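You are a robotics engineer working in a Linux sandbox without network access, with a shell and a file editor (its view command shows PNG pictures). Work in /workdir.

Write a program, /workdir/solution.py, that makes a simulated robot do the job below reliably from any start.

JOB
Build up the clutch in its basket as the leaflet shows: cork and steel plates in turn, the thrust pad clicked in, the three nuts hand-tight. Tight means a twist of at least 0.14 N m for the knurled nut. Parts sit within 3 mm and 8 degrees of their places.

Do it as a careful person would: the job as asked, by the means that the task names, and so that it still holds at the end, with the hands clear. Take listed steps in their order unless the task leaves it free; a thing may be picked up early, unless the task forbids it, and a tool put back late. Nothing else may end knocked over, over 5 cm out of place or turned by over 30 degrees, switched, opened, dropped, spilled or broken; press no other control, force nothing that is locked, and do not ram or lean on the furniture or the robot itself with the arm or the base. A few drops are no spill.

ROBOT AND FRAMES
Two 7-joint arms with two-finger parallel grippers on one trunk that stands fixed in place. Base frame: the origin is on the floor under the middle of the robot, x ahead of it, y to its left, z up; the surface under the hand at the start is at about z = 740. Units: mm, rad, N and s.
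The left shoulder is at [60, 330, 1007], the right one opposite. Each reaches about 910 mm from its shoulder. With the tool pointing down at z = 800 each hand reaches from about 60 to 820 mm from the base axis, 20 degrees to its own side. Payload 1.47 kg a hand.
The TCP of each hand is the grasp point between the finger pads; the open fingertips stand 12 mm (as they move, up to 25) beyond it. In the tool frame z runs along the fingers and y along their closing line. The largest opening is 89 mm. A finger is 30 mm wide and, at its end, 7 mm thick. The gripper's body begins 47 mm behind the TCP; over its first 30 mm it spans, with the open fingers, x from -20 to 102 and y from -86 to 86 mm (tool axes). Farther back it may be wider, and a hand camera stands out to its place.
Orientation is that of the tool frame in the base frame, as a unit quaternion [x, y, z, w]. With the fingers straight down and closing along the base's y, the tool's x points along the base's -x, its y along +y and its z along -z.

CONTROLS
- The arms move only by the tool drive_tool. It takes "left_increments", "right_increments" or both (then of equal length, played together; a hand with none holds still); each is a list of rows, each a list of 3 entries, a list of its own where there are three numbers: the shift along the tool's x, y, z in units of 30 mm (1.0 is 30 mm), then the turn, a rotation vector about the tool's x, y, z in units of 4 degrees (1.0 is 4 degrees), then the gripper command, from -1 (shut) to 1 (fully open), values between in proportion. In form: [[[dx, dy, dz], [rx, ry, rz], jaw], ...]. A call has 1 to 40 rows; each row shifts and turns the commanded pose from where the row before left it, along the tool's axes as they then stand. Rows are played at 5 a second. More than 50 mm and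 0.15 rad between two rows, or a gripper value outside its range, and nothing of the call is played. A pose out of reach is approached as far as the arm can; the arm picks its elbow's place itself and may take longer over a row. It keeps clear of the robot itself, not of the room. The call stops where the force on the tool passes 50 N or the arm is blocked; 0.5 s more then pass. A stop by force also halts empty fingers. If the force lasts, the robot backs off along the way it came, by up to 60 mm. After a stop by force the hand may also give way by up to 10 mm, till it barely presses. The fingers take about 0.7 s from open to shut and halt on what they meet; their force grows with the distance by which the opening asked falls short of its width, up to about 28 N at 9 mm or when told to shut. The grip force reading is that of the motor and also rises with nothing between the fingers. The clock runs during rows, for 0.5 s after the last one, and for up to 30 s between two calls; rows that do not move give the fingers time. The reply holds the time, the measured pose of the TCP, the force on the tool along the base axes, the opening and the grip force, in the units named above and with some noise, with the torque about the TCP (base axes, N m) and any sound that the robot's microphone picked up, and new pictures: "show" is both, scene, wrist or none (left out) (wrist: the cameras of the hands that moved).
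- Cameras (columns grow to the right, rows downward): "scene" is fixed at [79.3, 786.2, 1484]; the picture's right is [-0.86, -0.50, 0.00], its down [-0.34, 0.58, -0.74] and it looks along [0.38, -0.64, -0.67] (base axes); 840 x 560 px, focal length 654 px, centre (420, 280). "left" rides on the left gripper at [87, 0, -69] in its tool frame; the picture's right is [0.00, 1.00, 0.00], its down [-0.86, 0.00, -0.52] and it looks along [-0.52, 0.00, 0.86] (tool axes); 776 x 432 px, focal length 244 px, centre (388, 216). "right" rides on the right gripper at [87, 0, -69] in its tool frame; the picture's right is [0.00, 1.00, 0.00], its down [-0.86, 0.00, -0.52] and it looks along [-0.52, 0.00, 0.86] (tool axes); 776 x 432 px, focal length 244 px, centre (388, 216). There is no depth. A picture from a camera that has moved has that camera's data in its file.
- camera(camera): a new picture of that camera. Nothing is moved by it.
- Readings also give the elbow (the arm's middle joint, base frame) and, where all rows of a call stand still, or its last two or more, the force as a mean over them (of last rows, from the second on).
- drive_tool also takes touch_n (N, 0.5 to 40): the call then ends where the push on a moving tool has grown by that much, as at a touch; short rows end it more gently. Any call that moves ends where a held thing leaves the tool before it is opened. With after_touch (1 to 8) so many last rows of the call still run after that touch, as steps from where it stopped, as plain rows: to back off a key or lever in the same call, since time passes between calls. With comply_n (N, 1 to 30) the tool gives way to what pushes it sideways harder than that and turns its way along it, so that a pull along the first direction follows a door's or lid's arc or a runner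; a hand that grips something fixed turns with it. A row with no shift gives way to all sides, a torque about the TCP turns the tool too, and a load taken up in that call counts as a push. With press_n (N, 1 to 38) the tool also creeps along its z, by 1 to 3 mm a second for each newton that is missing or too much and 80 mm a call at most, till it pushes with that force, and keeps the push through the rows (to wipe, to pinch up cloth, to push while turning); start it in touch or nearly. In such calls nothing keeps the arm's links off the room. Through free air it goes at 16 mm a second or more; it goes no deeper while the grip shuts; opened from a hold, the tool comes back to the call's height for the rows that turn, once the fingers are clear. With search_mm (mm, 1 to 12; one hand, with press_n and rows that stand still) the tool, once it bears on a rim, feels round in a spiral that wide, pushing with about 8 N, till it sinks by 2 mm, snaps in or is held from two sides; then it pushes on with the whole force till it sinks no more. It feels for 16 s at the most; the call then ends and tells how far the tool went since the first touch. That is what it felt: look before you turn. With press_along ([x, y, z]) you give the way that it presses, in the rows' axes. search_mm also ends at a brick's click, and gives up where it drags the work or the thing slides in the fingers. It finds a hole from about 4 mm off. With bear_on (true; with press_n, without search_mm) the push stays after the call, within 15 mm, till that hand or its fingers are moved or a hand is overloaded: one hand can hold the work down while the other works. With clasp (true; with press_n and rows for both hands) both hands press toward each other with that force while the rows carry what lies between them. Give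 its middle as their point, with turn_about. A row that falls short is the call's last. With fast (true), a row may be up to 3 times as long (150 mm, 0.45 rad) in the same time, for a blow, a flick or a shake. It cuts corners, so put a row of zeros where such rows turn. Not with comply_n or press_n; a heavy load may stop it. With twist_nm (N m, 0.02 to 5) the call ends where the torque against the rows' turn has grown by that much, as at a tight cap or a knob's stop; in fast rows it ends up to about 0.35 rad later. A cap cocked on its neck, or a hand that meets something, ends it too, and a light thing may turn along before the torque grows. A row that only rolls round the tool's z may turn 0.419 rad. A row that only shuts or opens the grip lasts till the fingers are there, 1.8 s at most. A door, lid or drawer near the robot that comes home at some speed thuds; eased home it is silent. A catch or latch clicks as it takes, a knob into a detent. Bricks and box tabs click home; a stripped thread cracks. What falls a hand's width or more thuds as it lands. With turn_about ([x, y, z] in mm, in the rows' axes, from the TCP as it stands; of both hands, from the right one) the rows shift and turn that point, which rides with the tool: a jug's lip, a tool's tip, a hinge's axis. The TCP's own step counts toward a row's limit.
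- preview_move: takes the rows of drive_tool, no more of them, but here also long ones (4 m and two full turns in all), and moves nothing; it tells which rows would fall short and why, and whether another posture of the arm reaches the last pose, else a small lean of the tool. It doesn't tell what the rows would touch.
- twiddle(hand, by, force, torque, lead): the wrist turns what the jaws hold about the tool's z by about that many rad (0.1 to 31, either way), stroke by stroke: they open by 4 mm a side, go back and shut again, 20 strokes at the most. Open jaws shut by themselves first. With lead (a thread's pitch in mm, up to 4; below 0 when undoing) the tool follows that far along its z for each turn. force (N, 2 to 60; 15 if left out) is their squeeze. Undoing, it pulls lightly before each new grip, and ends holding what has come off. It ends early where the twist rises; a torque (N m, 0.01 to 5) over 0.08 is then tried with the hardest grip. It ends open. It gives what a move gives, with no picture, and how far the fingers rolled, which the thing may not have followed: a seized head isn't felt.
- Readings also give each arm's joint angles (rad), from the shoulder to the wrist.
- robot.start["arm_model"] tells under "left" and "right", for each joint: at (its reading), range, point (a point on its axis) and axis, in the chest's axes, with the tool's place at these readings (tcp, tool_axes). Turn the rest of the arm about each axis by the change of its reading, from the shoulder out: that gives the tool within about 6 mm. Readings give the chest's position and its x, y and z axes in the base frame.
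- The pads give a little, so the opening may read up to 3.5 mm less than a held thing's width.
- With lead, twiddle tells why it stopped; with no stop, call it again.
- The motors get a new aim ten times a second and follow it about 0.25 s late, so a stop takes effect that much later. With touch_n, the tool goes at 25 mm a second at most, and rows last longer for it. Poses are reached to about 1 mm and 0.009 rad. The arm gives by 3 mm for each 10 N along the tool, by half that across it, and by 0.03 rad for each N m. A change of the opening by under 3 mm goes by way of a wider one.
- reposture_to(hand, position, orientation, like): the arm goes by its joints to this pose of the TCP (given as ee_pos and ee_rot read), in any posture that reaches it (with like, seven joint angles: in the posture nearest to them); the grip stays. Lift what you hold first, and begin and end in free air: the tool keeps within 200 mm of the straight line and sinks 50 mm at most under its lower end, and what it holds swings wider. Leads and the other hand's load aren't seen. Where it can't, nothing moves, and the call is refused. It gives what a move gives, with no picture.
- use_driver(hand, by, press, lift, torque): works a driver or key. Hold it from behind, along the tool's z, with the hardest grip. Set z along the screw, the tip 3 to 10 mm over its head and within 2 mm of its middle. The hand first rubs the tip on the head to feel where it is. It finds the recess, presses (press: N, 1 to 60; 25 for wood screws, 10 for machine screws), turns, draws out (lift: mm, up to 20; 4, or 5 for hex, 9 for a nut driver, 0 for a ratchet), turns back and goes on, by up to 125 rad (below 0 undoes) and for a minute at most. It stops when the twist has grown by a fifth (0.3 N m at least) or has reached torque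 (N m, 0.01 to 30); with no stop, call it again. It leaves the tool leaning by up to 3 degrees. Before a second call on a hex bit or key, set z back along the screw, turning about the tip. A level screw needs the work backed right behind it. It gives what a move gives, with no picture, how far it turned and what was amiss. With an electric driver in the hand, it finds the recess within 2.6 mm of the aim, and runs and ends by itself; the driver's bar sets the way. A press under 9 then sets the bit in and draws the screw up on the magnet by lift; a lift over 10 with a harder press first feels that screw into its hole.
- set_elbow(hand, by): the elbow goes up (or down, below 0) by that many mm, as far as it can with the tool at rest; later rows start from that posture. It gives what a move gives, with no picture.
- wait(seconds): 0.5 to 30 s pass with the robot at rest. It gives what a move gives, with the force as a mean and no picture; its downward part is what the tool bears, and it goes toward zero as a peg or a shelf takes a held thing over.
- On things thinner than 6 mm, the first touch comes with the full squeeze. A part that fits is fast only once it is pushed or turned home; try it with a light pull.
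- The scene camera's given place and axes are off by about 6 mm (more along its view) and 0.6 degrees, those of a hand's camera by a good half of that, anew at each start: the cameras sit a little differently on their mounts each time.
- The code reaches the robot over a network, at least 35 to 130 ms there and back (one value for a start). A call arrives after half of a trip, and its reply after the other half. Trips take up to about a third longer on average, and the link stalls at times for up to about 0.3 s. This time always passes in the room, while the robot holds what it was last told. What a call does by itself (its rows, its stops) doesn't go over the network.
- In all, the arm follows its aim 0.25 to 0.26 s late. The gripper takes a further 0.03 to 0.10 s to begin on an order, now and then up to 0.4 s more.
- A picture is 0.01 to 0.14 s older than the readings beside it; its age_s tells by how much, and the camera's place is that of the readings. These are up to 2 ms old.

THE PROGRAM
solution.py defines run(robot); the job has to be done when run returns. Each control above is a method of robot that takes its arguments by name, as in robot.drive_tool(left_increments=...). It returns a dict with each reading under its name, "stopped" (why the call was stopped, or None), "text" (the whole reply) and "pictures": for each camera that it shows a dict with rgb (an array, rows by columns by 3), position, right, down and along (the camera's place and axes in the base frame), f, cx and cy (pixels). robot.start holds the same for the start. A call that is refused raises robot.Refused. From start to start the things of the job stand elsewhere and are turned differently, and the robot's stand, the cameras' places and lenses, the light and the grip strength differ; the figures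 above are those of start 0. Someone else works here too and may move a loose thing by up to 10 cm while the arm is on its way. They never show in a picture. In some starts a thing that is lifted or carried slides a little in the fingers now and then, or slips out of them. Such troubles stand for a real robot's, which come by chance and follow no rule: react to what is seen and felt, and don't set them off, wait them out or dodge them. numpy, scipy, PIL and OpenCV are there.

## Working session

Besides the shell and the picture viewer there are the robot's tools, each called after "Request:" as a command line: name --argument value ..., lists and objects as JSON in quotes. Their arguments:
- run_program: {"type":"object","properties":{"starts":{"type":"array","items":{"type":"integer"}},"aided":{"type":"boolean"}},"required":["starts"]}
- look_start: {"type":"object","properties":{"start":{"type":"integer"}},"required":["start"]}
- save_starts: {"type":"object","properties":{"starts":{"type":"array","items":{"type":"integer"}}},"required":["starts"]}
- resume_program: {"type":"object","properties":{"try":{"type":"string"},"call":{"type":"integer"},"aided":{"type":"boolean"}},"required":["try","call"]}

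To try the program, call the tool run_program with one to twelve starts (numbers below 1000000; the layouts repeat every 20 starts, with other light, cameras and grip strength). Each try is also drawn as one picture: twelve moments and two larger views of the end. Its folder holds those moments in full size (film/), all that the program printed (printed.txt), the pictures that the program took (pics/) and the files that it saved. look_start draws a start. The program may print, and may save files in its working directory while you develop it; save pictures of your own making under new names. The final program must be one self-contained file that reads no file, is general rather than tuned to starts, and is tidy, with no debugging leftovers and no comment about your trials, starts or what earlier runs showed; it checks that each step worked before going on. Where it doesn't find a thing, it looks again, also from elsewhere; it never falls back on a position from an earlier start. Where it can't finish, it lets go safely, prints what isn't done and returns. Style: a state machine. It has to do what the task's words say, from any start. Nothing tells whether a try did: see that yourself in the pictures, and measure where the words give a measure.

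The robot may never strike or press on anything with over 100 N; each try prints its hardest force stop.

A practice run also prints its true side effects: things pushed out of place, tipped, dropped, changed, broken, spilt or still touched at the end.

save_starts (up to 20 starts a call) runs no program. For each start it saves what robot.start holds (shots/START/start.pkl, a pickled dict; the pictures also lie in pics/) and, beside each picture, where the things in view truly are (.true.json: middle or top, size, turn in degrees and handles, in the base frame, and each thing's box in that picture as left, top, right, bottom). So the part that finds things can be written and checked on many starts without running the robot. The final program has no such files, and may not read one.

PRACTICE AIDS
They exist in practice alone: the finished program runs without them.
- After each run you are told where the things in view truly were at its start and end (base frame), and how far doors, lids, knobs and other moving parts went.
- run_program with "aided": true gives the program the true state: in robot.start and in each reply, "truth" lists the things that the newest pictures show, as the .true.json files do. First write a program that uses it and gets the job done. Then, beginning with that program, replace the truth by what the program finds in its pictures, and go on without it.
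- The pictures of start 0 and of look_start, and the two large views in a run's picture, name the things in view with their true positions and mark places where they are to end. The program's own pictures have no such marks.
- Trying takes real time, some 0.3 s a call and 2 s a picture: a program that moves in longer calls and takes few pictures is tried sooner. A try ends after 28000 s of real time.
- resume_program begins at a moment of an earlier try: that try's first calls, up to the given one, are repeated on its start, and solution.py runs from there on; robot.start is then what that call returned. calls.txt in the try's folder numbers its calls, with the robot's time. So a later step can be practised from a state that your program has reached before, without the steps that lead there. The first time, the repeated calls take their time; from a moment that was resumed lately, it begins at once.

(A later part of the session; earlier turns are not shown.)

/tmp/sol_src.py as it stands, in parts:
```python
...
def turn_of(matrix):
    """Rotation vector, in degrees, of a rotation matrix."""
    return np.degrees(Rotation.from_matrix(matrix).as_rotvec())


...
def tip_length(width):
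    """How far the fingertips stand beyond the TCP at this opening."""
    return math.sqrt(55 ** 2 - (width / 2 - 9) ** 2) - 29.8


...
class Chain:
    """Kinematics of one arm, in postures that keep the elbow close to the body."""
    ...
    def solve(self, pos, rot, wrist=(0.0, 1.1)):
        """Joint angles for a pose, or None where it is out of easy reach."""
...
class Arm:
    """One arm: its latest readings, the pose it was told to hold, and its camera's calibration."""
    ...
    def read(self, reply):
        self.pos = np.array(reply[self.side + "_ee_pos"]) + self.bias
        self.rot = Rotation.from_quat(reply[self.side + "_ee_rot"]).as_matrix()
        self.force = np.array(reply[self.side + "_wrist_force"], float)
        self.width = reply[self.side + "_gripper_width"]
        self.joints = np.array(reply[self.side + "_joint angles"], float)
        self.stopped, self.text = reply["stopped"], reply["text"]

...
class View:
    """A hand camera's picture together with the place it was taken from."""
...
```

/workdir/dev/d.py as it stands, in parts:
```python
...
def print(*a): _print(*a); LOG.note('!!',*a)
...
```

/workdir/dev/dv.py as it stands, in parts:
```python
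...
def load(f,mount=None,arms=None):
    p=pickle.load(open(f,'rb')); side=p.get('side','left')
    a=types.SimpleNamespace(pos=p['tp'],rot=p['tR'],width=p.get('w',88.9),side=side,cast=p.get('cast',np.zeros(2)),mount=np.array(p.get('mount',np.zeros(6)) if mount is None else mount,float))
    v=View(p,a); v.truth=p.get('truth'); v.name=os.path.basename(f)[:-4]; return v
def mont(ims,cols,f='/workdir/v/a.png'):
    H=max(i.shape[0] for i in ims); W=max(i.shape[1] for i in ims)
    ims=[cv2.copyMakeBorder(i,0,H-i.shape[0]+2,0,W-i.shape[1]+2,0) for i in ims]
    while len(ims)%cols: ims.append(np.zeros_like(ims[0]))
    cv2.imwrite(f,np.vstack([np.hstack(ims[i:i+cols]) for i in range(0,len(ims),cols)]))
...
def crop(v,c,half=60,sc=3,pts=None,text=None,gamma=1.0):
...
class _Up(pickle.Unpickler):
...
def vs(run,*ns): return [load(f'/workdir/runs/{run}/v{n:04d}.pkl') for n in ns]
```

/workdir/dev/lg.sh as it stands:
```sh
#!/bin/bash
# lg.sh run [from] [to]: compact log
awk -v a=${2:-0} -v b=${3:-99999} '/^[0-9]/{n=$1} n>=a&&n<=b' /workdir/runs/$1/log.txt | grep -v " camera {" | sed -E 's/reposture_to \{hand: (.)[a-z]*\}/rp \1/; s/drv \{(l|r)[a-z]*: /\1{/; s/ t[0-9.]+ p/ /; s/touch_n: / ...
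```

```bash
cd /workdir/dev; cat > t2.py <<'E'
from dv import *
import re
for d in sorted(glob.glob('../runs/021_*'))+['../runs/020_start5']:
    L=open(d+'/log.txt').read().split('\n'); out=[]; kind=None
    for i,l in enumerate(L):
        m=re.match(r'# measure_(large|small) ([a-z ]+) \[(.*?)\].*tilt ([\d.]+)',l)
        if m: kind=m[2]; z=float(m[3].split(',')[2]); tilt=float(m[4])
        if 'grasp-pic' in l and 'press_pad' not in ''.join(L[i-3:i]) and kind in('steel plate','cork plate','thrust washer','pressure plate'):
            n=int(L[i+1].split()[0]); p=pickle.load(open(f'{d}/v{n:04d}.pkl','rb'))
            rest='\n'.join(L[i:i+40]); rest=re.split('== (tamp|inspect|examine|survey|search)',rest)[0]
            bad='did not stay' in rest or 'slipped' in rest or 'left the tool' in rest
            out.append('%s%s%.1f/%.0f%s'%(kind[0] if kind[0]!='t' else 'w','_' if z<755 else '',p['tp'][2]-tip_length(p['w'])-z,p['w'],'!' if bad else ''))
    print(d[12:],' '.join(out))
E
python3 t2.py;  W=130 ./lg.sh 021_start36 88 96
```

```text
start20 w-0.4/42 c-2.3/22 s-1.7/17 c-2.0/22 s-1.7/17 c-2.6/23 s-2.9/17 s-1.7/17 c-2.3/22 p_9.4/17 p9.8/16
start21 w-0.9/42
start22 w-0.2/41 c-1.9/23 s-1.7/17 c-2.2/22 s-1.0/17 c-2.8/22 s-1.8/17 s-2.3/17 c-2.2/22 p_9.5/16 p10.7/16
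start24 w-0.4/42 c-2.4/23 s-1.8/18 c-2.4/22 s-1.8/17 c-2.9/23 s-2.3/17 s-1.3/17 c-2.2/23 p_9.4/17 p9.2/17
start25 w0.3/42 c-1.7/23 s-2.5/17 s_1.7/0! s-2.7/17 c-2.5/23 s-1.3/17 s_1.7/0! s-1.4/18 c-2.1/23 s_2.0/0! s_2.0/0! s_2.1/0! s_2.1/0! s_2.2/0! s_1.8/0! s_1.8/0! s_2.2/0! s_2.0/0!
start27 w-0.3/42 c-1.4/23 s-2.2/17 c-1.9/23 s-1.5/17 c-2.3/23 s-1.8/17 s-2.0/17 c-2.5/23 p_9.9/16 p9.8/16
start28 w-1.9/42 c-2.6/23 s-3.2/17! s-2.0/17! s-1.7/17 s-0.5/0! s-1.4/17 s-1.6/17 s-1.6/17 s-2.4/17 s-2.0/17 s-2.1/17 s-1.5/17 s-1.1/17! s-1.0/0! s-1.1/17! s-2.4/17
start30 w-1.7/42 c-2.8/23 s-2.3/17 c-2.6/22 s-2.3/17 s-2.3/17 c-2.9/22 s-2.4/17 s-2.4/17 c-1.9/22 p_10.7/16 p9.1/17
start31 w-0.2/42 c-1.2/23 s-1.1/17 c-2.9/23 s-0.9/17 c-2.4/22 s-1.3/17 s-2.5/17 c-1.6/23 p_12.0/16 p9.7/16
start35 w-1.6/42 c-2.1/23 s-1.1/17 c-3.0/22 s-1.4/17 c-2.2/23 s-2.3/17 s-1.8/17 c-2.3/23 p_13.0/16 p9.9/16
start36 w0.7/0! w-0.3/42! c-2.2/23 s-2.5/17! s1.1/0! s-1.5/0! s-0.5/0! s0.5/0! s-3.6/17 c-2.5/23! c-0.3/23 s-0.7/0! s-1.1/0! s0.6/0! s-2.9/17 c-4.3/22 s-1.8/0! s1.3/0! s1.0/0! s1.1/0! s0.4/0! s1.1/0! s0.7/0! s1.3/0! s0.6/0!
start39 w-0.3/42 c-2.0/23 s-2.1/18 c-2.4/22 s-1.3/17 c-2.8/22 c-1.0/23 s-2.8/17 s-2.3/17 c-3.2/23 p_10.3/17 p9.9/17! p8.8/17
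start5 w-1.5/41 w_0.2/42 w_0.2/42 w_0.5/41 c-1.8/23 c_0.8/23 c_1.0/22 c_0.6/23! c-2.2/23 s-1.7/17
88 l{2} [506.3,270.0,813.4] [85.1,0.0,0.2] f[-0.6,0.1,0.6] w88.7
# == grasp step 0 cost 0.7 ready True grounded False
90 l{1} [506.6,269.9,813.8] [85.1,0.0,0.0] f[-0.2,0.2,-0.3] w54.6
91 l{5,T3.0} [507.4,270.0,790.5] [85.1,0.0,0.2] f[-0.5,-0.5,0.0] w54.6
92 l{1} [507.5,270.1,790.9] [85.1,0.0,0.0] f[0.7,-1.3,0.2] w54.6
93 l{1} [507.8,268.7,793.6] [85.1,0.0,0.0] f[-0.1,1.2,0.4] w54.6
94 l{2,T3.0} [507.8,268.8,785.8] [85.1,0.0,0.2] f[0.3,-0.5,0.0] w54.6
95 l{1} [507.9,268.8,786.2] [85.1,0.0,0.0] f[1.1,0.1,0.3] w54.6
96 l{2} [507.9,269.2,788.1] [85.1,0.0,-0.2] f[-1.1,-0.2,5.7] w0.0
# grasp-pic
```

```bash
cd /workdir/dev; W=140 ./lg.sh 021_start25 | awk '/grounded True/{f++} f>=1&&f<=2{print}' | awk '/grounded True/{n=0} n++<13' | sed -E 's/stopped in row [0-9]+ \((left|right) hand\)://'; W=140 ./lg.sh 020_start5 277 286;  grep -A1 -m2 -B3 "grounded True" ../runs/021_start25/log.txt | grep measure; grep -n "measure_large steel" ../runs/021_start36/log.txt | head -12
```

```text
# == grasp step 3 cost 10.0 ready True grounded True
223 l{1} [357.5,69.4,808.4] [-89.9,0.0,0.0] f[0.2,0.6,0.3] w29.6
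224 l{5,T3.0} [357.8,69.0,787.2] [-89.9,0.2,0.0] f[0.0,-0.5,0.2] w29.6
225 l{1} [357.6,69.1,787.2] [-89.9,0.0,0.0] f[0.2,-0.2,-0.3] w29.6
226 l{2,T3.0} [357.9,68.7,779.3] [-89.9,0.2,0.0] f[-0.3,0.1,0.8] w29.6
227 l{1} [357.8,68.8,779.5] [-89.9,0.0,0.0] f[0.3,0.7,0.5] w29.6
228 l{1} [357.1,70.1,778.2] [-89.9,0.0,0.0] f[0.1,-0.4,0.7] w29.6
229 l{1} [357.9,70.8,778.1] [-89.9,0.0,0.0] f[-0.2,0.0,0.5] w29.6
230 l{1} [357.5,69.0,777.2] [-89.9,0.2,0.0] f[0.4,-0.5,0.2] w29.6
231 l{1,T2} [357.8,68.8,777.1] [-89.9,0.0,0.0] f[0.0,-0.3,-0.5] w29.6 |  TOUCH
232 l{2} [358.0,68.6,777.9] [-89.9,0.0,0.0] f[0.1,-0.3,1.9] w0.0
# grasp-pic
234 l{1,T3.0} [358.0,68.6,777.9] [-89.9,0.0,0.0] f[-1.1,-0.2,2.7] w0.0
# == grasp step 5 cost 10.3 ready True grounded True
445 l{1} [362.6,69.0,808.9] [-90.6,0.0,0.2] f[-0.2,-0.4,0.9] w30.4
446 l{5,T3.0} [362.7,69.6,786.5] [-90.6,0.0,0.2] f[-0.2,-0.2,-0.5] w30.4
447 l{1} [362.7,69.5,786.7] [-90.6,0.0,0.2] f[-0.7,0.3,-0.4] w30.4
448 l{2,T3.0} [362.2,70.1,778.4] [-90.6,0.0,0.2] f[-0.2,0.2,-0.7] w30.4
449 l{1} [362.6,69.7,778.8] [-90.6,0.0,0.2] f[-0.3,-0.8,-0.4] w30.4
450 l{1,T2} [362.7,69.7,776.9] [-90.6,0.0,0.2] f[0.1,0.7,0.3] w30.4 |  TOUCH
451 l{2} [362.7,69.4,778.1] [-90.6,0.0,0.2] f[0.0,-0.6,3.0] w0.0
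# grasp-pic
453 l{1,T3.0} [362.7,69.5,778.1] [-90.6,0.0,0.2] f[-0.3,0.3,0.4] w0.0
454 l{3} [362.7,69.5,778.2] [-90.6,0.0,0.2] f[0.1,-0.2,0.6] w23.8
455 l{2} [362.1,70.6,784.4] [-90.6,0.0,0.2] f[-0.1,0.0,0.7] w23.8
456 l{2} [362.5,69.9,809.0] [-90.6,0.0,0.2] f[0.4,0.1,-0.6] w23.8
277 l{1} [355.5,69.8,808.5] [-90.2,0.1,0.1] f[-0.2,0.8,-0.4] w35.9
278 l{5,T3.0} [354.9,69.0,786.7] [-90.2,0.1,0.1] f[0.4,0.0,-1.0] w35.9
279 l{1} [355.0,68.9,787.0] [-90.2,0.1,0.1] f[-0.5,0.1,-0.1] w35.9
280 l{2,T3.0} [354.8,69.7,778.2] [-90.2,0.1,0.1] f[0.3,0.7,-0.6] w35.9
281 l{1} [355.0,69.5,778.6] [-90.2,0.1,0.1] f[0.8,-0.9,-0.4] w35.9
282 l{1,T2} [355.2,69.4,776.5] [-90.2,0.1,0.1] f[1.2,0.1,0.3] w35.9 | stopped in row 1 (left hand): TOUCH
283 l{2} [355.1,69.2,777.2] [-90.2,0.0,0.2] f[-0.2,-0.5,2.4] w23.1
# grasp-pic
285 l{3} [354.7,69.9,785.4] [-90.2,0.1,0.1] f[0.1,-0.8,-0.5] w23.1
286 l{3} [354.9,70.0,817.3] [-90.2,0.1,0.1] f[0.0,-0.6,-0.4] w23.1
342:# measure_large steel plate [314.4, -20.0, 759.6] yaw 42.1 tilt 0.0 0.96
406:# measure_large steel plate [328.5, -7.6, 756.4] yaw 60.3 tilt 5.7 0.91
482:# measure_large steel plate [464.5, -20.0, 759.6] yaw 13.1 tilt 0.0 0.98
560:# measure_large steel plate [464.4, -159.8, 759.5] yaw 20.1 tilt 0.0 0.94
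639:# measure_large steel plate [333.9, -8.9, 756.4] yaw 60.0 tilt 5.9 0.93
717:# measure_large steel plate [463.7, -18.8, 759.5] yaw 15.9 tilt 0.0 0.98
890:# measure_large steel plate [462.5, -161.2, 759.9] yaw 20.0 tilt 0.0 0.93
959:# measure_large steel plate [320.6, -6.9, 756.5] yaw 4.9 tilt 6.0 0.94
1035:# measure_large steel plate [312.2, -6.5, 756.7] yaw 7.2 tilt 5.7 0.93
1117:# measure_large steel plate [466.9, -157.9, 759.6] yaw 22.8 tilt 0.0 0.97
1220:# measure_large steel plate [316.4, -4.8, 756.9] yaw 64.8 tilt 6.1 0.97
1288:# measure_large steel plate [321.0, -4.5, 756.5] yaw 5.4 tilt 5.7 0.93
```

```bash
cd /workdir/dev; awk 'NR>=404 && NR<=424' ../runs/021_start36/log.txt | sed -E 's/reposture_to \{hand: (.)[a-z]*\}/rp \1/; s/drv \{(l|r)[a-z]*: /\1{/; s/ t[0-9.]+ p/ /; s/touch_n: /T/; s/ypr//' | grep -v camera | cut -c1-130;  W=140 ./lg.sh 021_start36 648 659| cut -c1-120; cat > t2.py <<'E'
from dv import *
import re
d='../runs/021_start36'; L=open(d+'/log.txt').read().split('\n'); ims=[]
for ln in (406,639,959):
    c=eval(re.search(r'\[.*?\]',L[ln-1])[0]); ns=[int(l.split()[0]) for l in L[ln-3:ln+22] if ' camera ' in l][:3]
    ims+=[crop(v,c,105,1.7) for v in vs('021_start36',*ns)]
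mont(ims,3)
E
python3 t2.py
```

```text
331 rp l [314.9,-39.3,837.3] [-111.5,0.1,-0.1] f[0.0,0.4,-0.8] w88.7
# measure_large steel plate [328.5, -7.6, 756.4] yaw 60.3 tilt 5.7 0.91
# == approach step 3 call 332 
333 rp l [289.5,-10.3,811.7] [90.2,-5.0,2.7] f[0.2,-0.5,0.1] w88.7
# == grasp step 3 call 334 cost 0.1 ready True grounded False
335 l{1} [289.5,-10.3,811.6] [90.3,-5.0,2.7] f[0.0,0.2,0.1] w30.5
336 l{5,T3.0} [289.7,-10.0,789.2] [90.3,-5.1,2.8] f[0.2,1.2,-0.6] w30.5
337 l{1} [289.8,-10.2,789.6] [90.3,-5.0,2.7] f[0.0,-0.2,-0.6] w30.5
338 l{2,T3.0} [289.6,-9.9,781.8] [90.3,-5.0,2.7] f[0.5,0.5,-0.7] w30.5
339 l{1} [289.6,-9.9,781.9] [90.3,-5.0,2.7] f[-0.2,0.0,0.4] w30.5
340 l{1} [289.3,-11.9,783.2] [90.3,-5.0,2.7] f[0.0,0.2,0.2] w30.5
341 l{1} [289.7,-10.2,782.9] [90.3,-5.0,2.7] f[1.3,0.5,-0.8] w30.5
342 l{1} [290.2,-11.3,784.1] [90.3,-5.0,2.7] f[0.7,0.2,-1.0] w30.5
343 l{2} [290.2,-11.2,784.1] [90.3,-5.0,2.7] f[-0.5,-0.1,-0.1] w0.0
# grasp-pic
345 l{1,T3.0} [290.2,-11.2,784.1] [90.3,-5.0,2.7] f[0.2,0.5,0.6] w0.0
346 l{3} [289.7,-10.3,784.7] [90.3,-5.0,2.7] f[0.9,0.1,0.8] w24.0
347 l{2} [290.3,-10.1,790.7] [90.3,-5.0,2.7] f[-0.1,-0.1,0.3] w24.0
648 l{5,T3.0} [271.4,498.5,790.5] [93.2,0.0,0.2] f[-0.4,0.8,0.1] w35.5
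649 l{1} [271.4,498.5,790.6] [93.2,0.0,0.0] f[-0.2,0.9,-0.2] w35.5
650 l{2,T3.0} [272.0,497.7,782.9] [93.2,0.0,0.2] f[-0.2,-0.7,-0.4] w35.5
651 l{1} [272.0,497.7,782.9] [93.2,0.0,0.0] f[0.9,-0.8,-0.2] w35.5
652 l{1} [270.9,497.4,784.2] [93.2,-0.2,0.0] f[0.0,0.0,1.0] w35.5
653 l{1} [271.0,497.6,785.0] [93.2,-0.2,0.0] f[-1.3,-0.7,-0.6] w35.5
654 l{2} [271.0,497.6,784.9] [93.2,-0.2,0.0] f[-0.1,0.1,0.8] w22.9
# grasp-pic
656 l{2} [271.3,498.6,792.8] [93.2,0.0,0.0] f[0.1,0.2,0.1] w22.9
657 l{3} [270.9,498.5,825.3] [93.1,0.0,0.2] f[-1.1,0.0,-0.3] w22.9
# == carry step 4 
658 l{2} [270.8,497.6,863.8] [93.2,-0.2,-0.2] f[-0.2,0.5,0.3] w0.0 | stopped in row 2 (left hand): the held thing left t
# !! Trouble: the left arm was stopped while rising
# == recover step 4 
659 rp l [270.7,497.7,863.5] [93.2,-0.2,-0.2] f[-1.2,-0.6,0.5] w0.0
```

View /workdir/v/a.png

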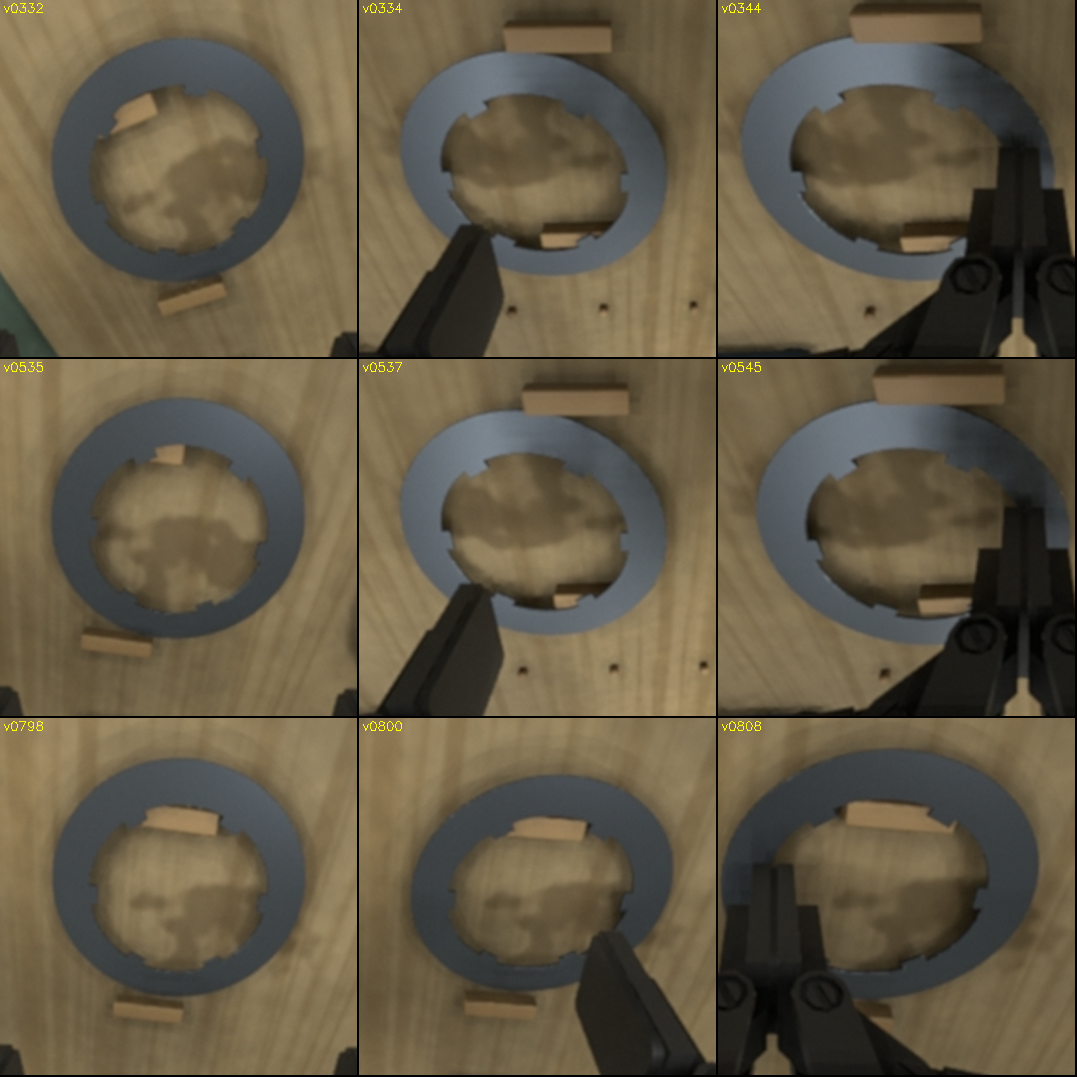

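```bash
cd /workdir/dev; cat > t2.py <<'E'
from dv import *
from dv import _Up
import re
for d in sorted(glob.glob('../runs/021_*')):
    L=open(d+'/log.txt').read().split('\n'); o=[]; st=None
    j=_Up(open(sorted(glob.glob(d+'/st*_inspect.pk'))[-1],'rb')).load()
    for i,l in enumerate(L):
        m=re.match(r'# == (\w+) step (\d+)',l)
        if m: st=(m[1],int(m[2]))
        if 'TOUCH' in l and st in (('seat',0),('seat',1),('tamp',3),('tamp',5),('tamp',2),('tamp',4)):
            o.append('%s%d:%.1f'%(st[0][0],st[1],float(re.search(r' p\[.*?,.*?,(.*?)\]',l)[1])+j.left.bias[2]))
    print(d[12:],j.left.bias,j.right.bias,'%.1f'%j.clutch.basket.pos[2],' '.join(o[:7]))
E
python3 t2.py; grep -E "^# (measure|==|!!|find)" ../runs/021_start28/log.txt | awk '/step 3/{f=1} f' | grep -vE "== (examine|choose|approach|recover|survey|put|set_down|carry|sight_in)" | cut -c1-110 | sed -n 1,60p | grep -v find_parts
```

```text
start20 [-0.09 -0.38  0.65] [ 0.05  0.6  -0.03] 751.9 s0:811.0 s0:811.0 s1:820.7 t2:814.6 t3:816.1 t4:818.8
start21 [-0.1  -0.41  0.64] [-0.12  0.61 -0.2 ] 752.4 s0:811.5 s0:811.4
start22 [ 0.47 -0.63  0.64] [-0.32  0.35 -0.09] 752.3 s0:812.5 s0:812.4 s1:820.1 t2:814.8 t3:816.1 t4:818.8 t5:820.5
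start24 [ 0.46 -0.12  0.24] [-0.56  0.1  -0.18] 752.2 s0:820.1 s0:817.9 s1:822.8 t2:819.4 t2:823.3 t2:824.3 t2:825.5
start25 [-0.4  -0.24  0.66] [ 0.64  0.34 -0.66] 752.5 s1:824.7 t3:820.7 t4:819.0
start27 [ 0.12 -0.38  0.66] [-0.41  0.19 -0.09] 751.8 s0:813.1 s0:812.6 s1:821.0 t2:814.9 t3:834.0 t4:819.0 t5:820.5
start28 [-0.06  0.05 -1.26] [-0.01 -0.66 -0.22] 752.3 s0:810.6 s1:818.9 t3:835.9
start30 [-0.28 -0.44  0.65] [-0.02  0.6  -0.3 ] 752.1 s0:810.9 s1:819.9 t3:833.9 t4:819.8
start31 [-0.52  0.22  0.48] [ 0.45 -0.23 -0.32] 752.5 s0:813.3 s0:813.2 s1:819.9 t2:814.5 t3:821.1 t4:818.9 t5:820.5
start35 [ 0.27 -0.52  0.65] [-0.42  0.36 -0.09] 752.0 s0:811.3 s0:811.3 s1:819.1 t3:816.3 t4:819.2 t5:820.6
start36 [-0.48 -0.16 -2.21] [ 0.35 -0.13 -0.21] 752.3 s1:820.2 t3:817.4 t4:817.0 t5:819.1
start39 [-0.58  0.15  0.61] [ 0.57  0.15 -0.27] 752.0 s0:812.5 s0:812.5 s1:818.7 t2:814.7 t3:820.9 t4:820.8 t5:820.6
# measure_large steel plate [465.3, -119.7, 760.0] yaw 42.0 tilt 0.0 0.91
# == grasp step 3 call 250 cost 2.5 ready True grounded False
# !! Trouble: the steel plate has slipped out of the fingers
# measure_large steel plate [464.2, -119.6, 759.9] yaw 41.7 tilt 0.0 0.95
# == grasp step 3 call 305 cost 2.5 ready True grounded False
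# !! Trouble: the left arm was stopped on its way
# == search_clutch step 3 call 320 
# measure_large steel plate [614.7, -120.8, 759.0] yaw 13.0 tilt 0.0 0.91
# == grasp step 3 call 379 cost 1.8 ready True grounded False
# measure_large steel plate [464.6, -119.9, 759.8] yaw -0.7 tilt 0.0 0.93
# == grasp step 3 call 404 cost 0.1 ready True grounded False
# !! Trouble: the steel plate did not stay in the fingers
# measure_large steel plate [614.9, -260.6, 759.0] yaw 20.1 tilt 0.0 0.94
# == grasp step 3 call 467 cost 2.8 ready True grounded False
# measure_large steel plate [614.1, -122.6, 759.1] yaw -1.1 tilt 0.0 0.92
# == grasp step 3 call 490 cost 0.1 ready True grounded False
# measure_large steel plate [614.8, -122.0, 758.8] yaw 1.0 tilt 0.0 0.93
# == grasp step 3 call 513 cost 0.1 ready True grounded False
# measure_large steel plate [614.5, -120.7, 758.9] yaw 58.8 tilt 0.0 0.94
# == grasp step 3 call 536 cost 0.2 ready True grounded False
# measure_large steel plate [614.1, -121.7, 759.0] yaw 60.0 tilt 0.0 0.86
# == grasp step 3 call 561 cost 0.0 ready True grounded False
# measure_large steel plate [614.3, -122.1, 758.9] yaw -0.9 tilt 0.0 0.94
# == grasp step 3 call 584 cost 0.1 ready True grounded False
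# measure_large steel plate [614.0, -121.7, 759.0] yaw -0.1 tilt 0.0 0.94
# == grasp step 3 call 608 cost 0.0 ready True grounded False
# measure_large steel plate [614.2, -121.5, 759.0] yaw 0.7 tilt 0.0 0.9
# == grasp step 3 call 631 cost 0.1 ready True grounded False
# !! Trouble: the steel plate did not stay in the fingers
# measure_large steel plate [473.6, -121.4, 759.8] yaw 60.4 tilt 0.0 0.93
# == grasp step 3 call 704 cost 0.1 ready True grounded False
# !! Trouble: the steel plate did not stay in the fingers
# measure_large steel plate [614.5, -120.8, 759.0] yaw 0.3 tilt 0.0 0.92
# == grasp step 3 call 773 cost 0.0 ready True grounded False
# !! Trouble: the right arm was stopped on its way
# measure_large steel plate [612.8, -157.9, 751.2] yaw 4.7 tilt 0.0 0.89
# !! Trouble: the steel plate offers no grip within reach
# measure_large steel plate [612.8, -157.8, 750.6] yaw 4.7 tilt 0.0 0.92
# !! Trouble: the steel plate offers no grip within reach
# measure_large steel plate [462.6, -122.4, 760.0] yaw -1.1 tilt 0.0 0.91
# == grasp step 3 call 949 cost 0.1 ready True grounded False
# measure_held steel plate [1.25,0.03,-0.17] [0.16,0.19,0.0] 0.89
# == lower step 3 call 963 
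# == tamp step 3 call 973 
# !! Trouble: the steel plate stays 18 mm over its seat
# == give_up step 3 call 981 
# == withdraw step 3 call 984 
# !! Not fitted: steel plate, cork plate, steel plate, cork plate, steel plate, cork plate, pressure plate, th
```

```bash
cd /workdir/dev; cat > t2.py <<'E'
from dv import *
import re
class Rb: pass
for s in (0,1,4,8,11,16,19):
    st=pickle.load(open(f'/workdir/shots/{s}/start.pkl','rb')); rb=Rb(); rb.start=st; o=[]
    for side in('left','right'):
        a=Arm(rb,side); v=View(st['pictures'][side],a); o+=[(v.tool_pos-a.pos)@a.rot,turn_of(a.rot.T@v.tool_rot)]
    print(s,*o,st['pictures']['left']['f'])
for s in (36,28,24,22):
    d=f'../runs/021_start{s}'; L=open(d+'/log.txt').read().split('\n'); D=[]
    for i,l in enumerate(L):
        if re.match(r'\d+ camera \{camera: left',l):
            k=i-1
            while L[k][0]=='#': k-=1
            m=re.search(r' p(\[.*?\])',L[k])
            if m and ('left' in L[k]):
                p=pickle.load(open(f'{d}/v{int(l.split()[0]):04d}.pkl','rb')); D.append((p['tp']-eval(m[1]))@p['tR'])
    D=np.array(D); print(s,len(D),np.median(D,0),D.std(0),p['f'])
E
python3 t2.py; grep -m3 " camera " ../runs/021_start36/log.txt; cat ../runs/021_start36/pics/$(ls ../runs/021_start36/pics | grep json | head -1) | head -c 600
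```

```text
0 [ 0.65 -0.33 -0.7 ] [ 0.08 -0.   -0.04] [-0.19  0.39  0.25] [ 0.09 -0.03 -0.06] 243.7
1 [ 0.44 -0.02 -0.51] [-0.05 -0.01  0.05] [-0.68  0.25  0.47] [-0.05 -0.02  0.07] 243.7
4 [-0.12 -0.11 -0.49] [-0.02 -0.06  0.02] [ 0.86 -0.23  0.29] [-0.01 -0.08  0.03] 243.7
8 [-0.45 -0.08 -0.68] [ 0.02  0.08 -0.1 ] [0.76 0.03 0.21] [ 0.05  0.01 -0.06] 243.7
11 [ 0.57 -0.12 -0.77] [ 0.02  0.02 -0.07] [-0.45  0.24  0.21] [ 0.02  0.   -0.04] 243.7
16 [-0.41 -0.29 -0.7 ] [ 0.05 -0.02 -0.05] [0.69 0.34 0.22] [ 0.02 -0.05 -0.04] 243.7
19 [ 0.02  0.33 -0.64] [ 0.04 -0.03 -0.06] [-0.48 -0.43 -0.06] [ 0.06  0.01 -0.02] 243.7
36 393 [-1.26  0.26  2.25] [0.33 0.37 0.3 ] 243.7
28 183 [-1.33  0.23  1.34] [0.36 0.42 0.3 ] 243.7
24 294 [-0.32 -0.12 -0.2 ] [0.39 0.48 0.21] 243.7
22 163 [ 0.09  0.09 -0.7 ] [0.53 0.56 0.28] 243.7
1 camera {camera: right}
5 camera {camera: left}
8 camera {camera: left}
{"position": [274.2, 291.5, 1158.3], "right": [-0.0011, 1.0, -0.0018], "down": [0.8564, 0.0019, 0.5163], "along": [0.5163, -0.001, -0.8564], "f": 243.7, "cx": 388.0, "cy": 216.0, "age_s": 0.05}
```

```bash
cd /workdir/dev; cat > t2.py <<'E'
from dv import *
import re
for s in (36,28,24,22,31,25):
  for side in ('left','right'):
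    d=f'../runs/021_start{s}'; L=open(d+'/log.txt').read().split('\n'); A=[];B=[]
    for i,l in enumerate(L):
        if re.match(r'\d+ camera \{camera: '+side,l):
            k=i-1
            while L[k][0]=='#': k-=1
            m=re.search(r' p(\[.*?\])',L[k])
            if m and (side in L[k]):
                p=pickle.load(open(f'{d}/v{int(l.split()[0]):04d}.pkl','rb')); B.append(p['tp']-eval(m[1])); A.append(np.c_[np.eye(3),p['along']])
    def ls(n):
        a=np.vstack(A[:n]); b=np.concatenate(B[:n]); x=np.linalg.solve(a.T@a+0.1*np.eye(4),a.T@b); return x,(a@x-b).reshape(-1,3).std(0)
    print(s,side[0],len(A),*ls(999),'| 20:',ls(20)[0],'| 28:',ls(28)[0])
E
python3 t2.py; python3 -c "
from dv import *
st=pickle.load(open('/workdir/shots/0/start.pkl','rb')); c=Chain(st,'left'); print(c.axes[6]@c.tool, (c.points[6]-c.tcp)@c.tool)"
```

```text
36 l 393 [-0.42  0.19  0.12  2.8 ] [0.25 0.24 0.3 ] | 20: [-0.49  0.19  0.14  2.84] | 28: [-0.46  0.19  0.19  2.83]
[ 0.  0. -1.] [   0.09    0.   -149.8 ]Traceback (most recent call last):
  File "/workdir/dev/t2.py", line 9, in <module>
    while L[k][0]=='#': k-=1
          ~~~~^^^
IndexError: string index out of range
```

```bash
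cd /workdir/dev; sed -i "s/while L\[k\]\[0\]=='#': k-=1/while L[k][:1]=='#': k-=1/" t2.py; python3 t2.py
```

```text
36 l 393 [-0.42  0.19  0.12  2.8 ] [0.25 0.24 0.3 ] | 20: [-0.49  0.19  0.14  2.84] | 28: [-0.46  0.19  0.19  2.83]
36 r 130 [ 0.43 -0.2  -0.34 -0.07] [0.29 0.23 0.26] | 20: [ 0.46 -0.2  -0.21 -0.05] | 28: [ 0.44 -0.21 -0.27 -0.06]
28 l 183 [0.25 0.35 0.52 2.17] [0.26 0.36 0.3 ] | 20: [0.22 0.51 0.55 2.23] | 28: [0.22 0.46 0.51 2.18]
28 r 137 [-0.11 -0.75 -0.35 -0.16] [0.21 0.29 0.26] | 20: [-0.06 -0.67 -0.5  -0.27] | 28: [-0.08 -0.69 -0.47 -0.28]
24 l 294 [ 0.55 -0.15  0.62  0.48] [0.16 0.2  0.21] | 20: [ 0.6  -0.08  0.53  0.33] | 28: [ 0.51 -0.07  0.62  0.47]
24 r 35 [-0.58  0.1  -0.28 -0.03] [0.17 0.15 0.21] | 20: [-0.58  0.12 -0.34 -0.03] | 28: [-0.6   0.1  -0.33 -0.06]
22 l 163 [ 0.49 -0.48  0.67 -0.05] [0.25 0.25 0.29] | 20: [ 0.59 -0.41  0.71 -0.17] | 28: [ 0.46 -0.39  0.76  0.03]
22 r 24 [-0.31  0.43 -0.35 -0.17] [0.19 0.22 0.26] | 20: [-0.34  0.45 -0.32 -0.1 ] | 28: [-0.31  0.43 -0.35 -0.17]
31 l 182 [-0.44  0.24  0.58 -0.01] [0.18 0.2  0.19] | 20: [-0.42  0.33  0.54 -0.08] | 28: [-0.43  0.32  0.6   0.02]
31 r 29 [ 0.55 -0.14 -0.4  -0.17] [0.19 0.18 0.16] | 20: [ 0.57 -0.12 -0.36 -0.15] | 28: [ 0.55 -0.14 -0.4  -0.17]
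25 l 279 [-0.37 -0.24  0.57 -0.05] [0.2 0.2 0.2] | 20: [-0.39 -0.25  0.49 -0.12] | 28: [-0.42 -0.24  0.54 -0.04]
25 r 98 [ 0.28  0.55 -0.14  0.71] [0.21 0.23 0.23] | 20: [ 0.27  0.5  -0.16  0.67] | 28: [ 0.28  0.54 -0.16  0.69]
```

```bash
cd /workdir/dev; f() { grep -E "^# (measure|==|!!|find)" ../runs/021_start$1/log.txt | awk "/$2/{f=1} f" | grep -vE "== (choose|recover|survey|put|carry|sight_in|lower|approach)" | cut -c1-${4:-130} | head -$3; }; f 28 "find_parts" 1 400; f 28 "examine step 0" 8 400; echo; f 24 "examine step 11" 10 300; echo; f 27 "examine step 10" 26;  echo; for s in 22 30 31 35; do grep -E "measure_small|== grasp" ../runs/021_start$s/log.txt | awk '/measure_small/{m=$0} /== grasp/{if(m) print m, $9,$10,$11; m=""}' | sed -E 's/# measure_small //; s/thrust //; s/yaw [-0-9.]+ //' | grep -v "tilt 0.0 .* True" | sed "s/^/$s /"; done
```

```text
# find_parts [('stee', 615, -119), ('stee', 615, -260), ('bask', 622, 48), ('stee', 466, -120), ('pres', 461, -285), ('thru', 663, 179), ('hub', 401, 37), ('cork', 621, 265), ('cork', 618, 406), ('cork', 467, 406), ('cork', 469, 265), ('nut', 372, -96), ('nut', 369, -60), ('nut', 701, -80), ('spri', 515, 52), ('thru', 715, -236), ('spri', 422, 138), ('spri', 360, 342)]
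# == examine step 0 call 81 
# measure_large thrust washer [660.7, 174.2, 757.1] yaw 1.9 tilt 19.9 0.4
# !! Trouble: the thrust washer is not where it was seen
# find_parts [('stee', 613, -121), ('stee', 613, -260), ('stee', 464, -120), ('pres', 458, -286), ('hub', 394, 32), ('thru', 658, 171), ('cork', 614, 400), ('cork', 616, 259), ('cork', 464, 399), ('cork', 465, 259), ('nut', 367, -60), ('nut', 370, -97), ('nut', 700, -78), ('spri', 511, 46), ('spri', 416, 128), ('thru', 714, -236), ('spri', 367, 326)]
# == examine step 0 call 124 
# measure_large thrust washer [658.2, 170.4, 759.8] yaw -0.1 tilt 0.0 0.89
# == grasp step 0 call 136 cost 0.0 ready True grounded False
# measure_held thrust washer [-0.33,-0.17,0.12] [0.1,0.3,-0.03] 0.98

# == examine step 11 call 892 
# measure_small spring [313.5, 408.4, 739.7] yaw 0.0 tilt 0.0
# !! Trouble: the spring offers no grip within reach
# find_parts [('nut', 300, -33), ('spri', 304, 143), ('nut', 658, 103), ('spri', 304, 34), ('nut', 463, 70), ('spri', 316, 405)]
# == examine step 11 call 933 
# measure_small spring None
# !! Trouble: the spring is not where it was seen
# find_parts [('nut', 462, 69), ('spri', 307, 39), ('nut', 658, 101), ('nut', 301, -37), ('spri', 307, 90), ('spri', 309, 409)]
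# == examine step 11 call 983 
# measure_small spring [310.2, 89.6, 739.7] yaw 0.0 tilt 0.0

# == examine step 10 call 511 
# measure_small thrust pad [627.1, -126.1, 756.0] yaw 162.4 tilt 140.0
# == grasp step 10 call 523 cost 145.3 ready False grounded False
# == grasp step 10 call 533 cost 229.3 ready False grounded False
# == grasp step 10 call 543 cost 236.3 ready False grounded False
# !! Trouble: the thrust pad leaves the fingers no room
# find_parts [('nut', 264, -73), ('spri', 489, 162), ('nut', 264, -214), ('nut', 271, -41), ('spri', 599, 13), ('spri', 447, 159),
# == examine step 10 call 586 
# measure_small thrust pad [630.9, -127.1, 756.3] yaw 180.0 tilt 155.0
# == grasp step 10 call 603 cost 155.0 ready False grounded False
# == set_down step 10 call 613 
# == examine step 10 call 620 
# measure_small thrust pad [359.0, -121.6, 766.3] yaw 0.0 tilt 180.0
# == grasp step 10 call 630 cost 130.0 ready False grounded False
# == set_down step 10 call 639 
# == examine step 10 call 646 
# measure_small thrust pad [370.2, -119.7, 759.8] yaw -77.7 tilt 90.0
# == grasp step 10 call 657 cost 31.8 ready False grounded False
# == set_down step 10 call 667 
# == examine step 10 call 674 
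# measure_small thrust pad [361.3, -121.2, 751.8] yaw 0.0 tilt 0.0
# == grasp step 10 call 685 cost 0.0 ready True grounded False
# == click_in step 10 call 705 
# == press_pad step 10 call 710 
# !! Trouble: the thrust pad does not click in
# == search_clutch step 10 call 721 

22 spring [320.9, 46.3, 747.3] tilt 90.0 50.9 ready False
30 pad [761.0, -105.2, 740.1] tilt 0.0 23.8 ready False
30 nut [412.6, -55.0, 749.6] tilt 90.0 35.7 ready False
30 nut [756.2, 47.7, 739.8] tilt 0.0 23.8 ready False
31 spring [584.9, 170.4, 747.5] tilt 90.0 81.6 ready False
31 spring [476.9, -85.2, 759.5] tilt 90.0 38.0 ready False
31 nut [204.9, 233.7, 740.2] tilt 0.0 31.0 ready False
31 nut [217.4, 193.9, 750.0] tilt 90.0 70.0 ready False
35 spring [206.6, 287.6, 739.5] tilt 0.0 26.8 ready False
35 spring [198.4, 7.6, 739.5] tilt 0.0 25.0 ready False
35 spring [232.5, -6.4, 747.0] tilt 90.0 39.6 ready False
35 nut [238.3, -80.5, 747.1] tilt 50.0 26.0 ready False
35 nut [255.3, -220.3, 751.7] tilt 0.0 23.0 ready False
```

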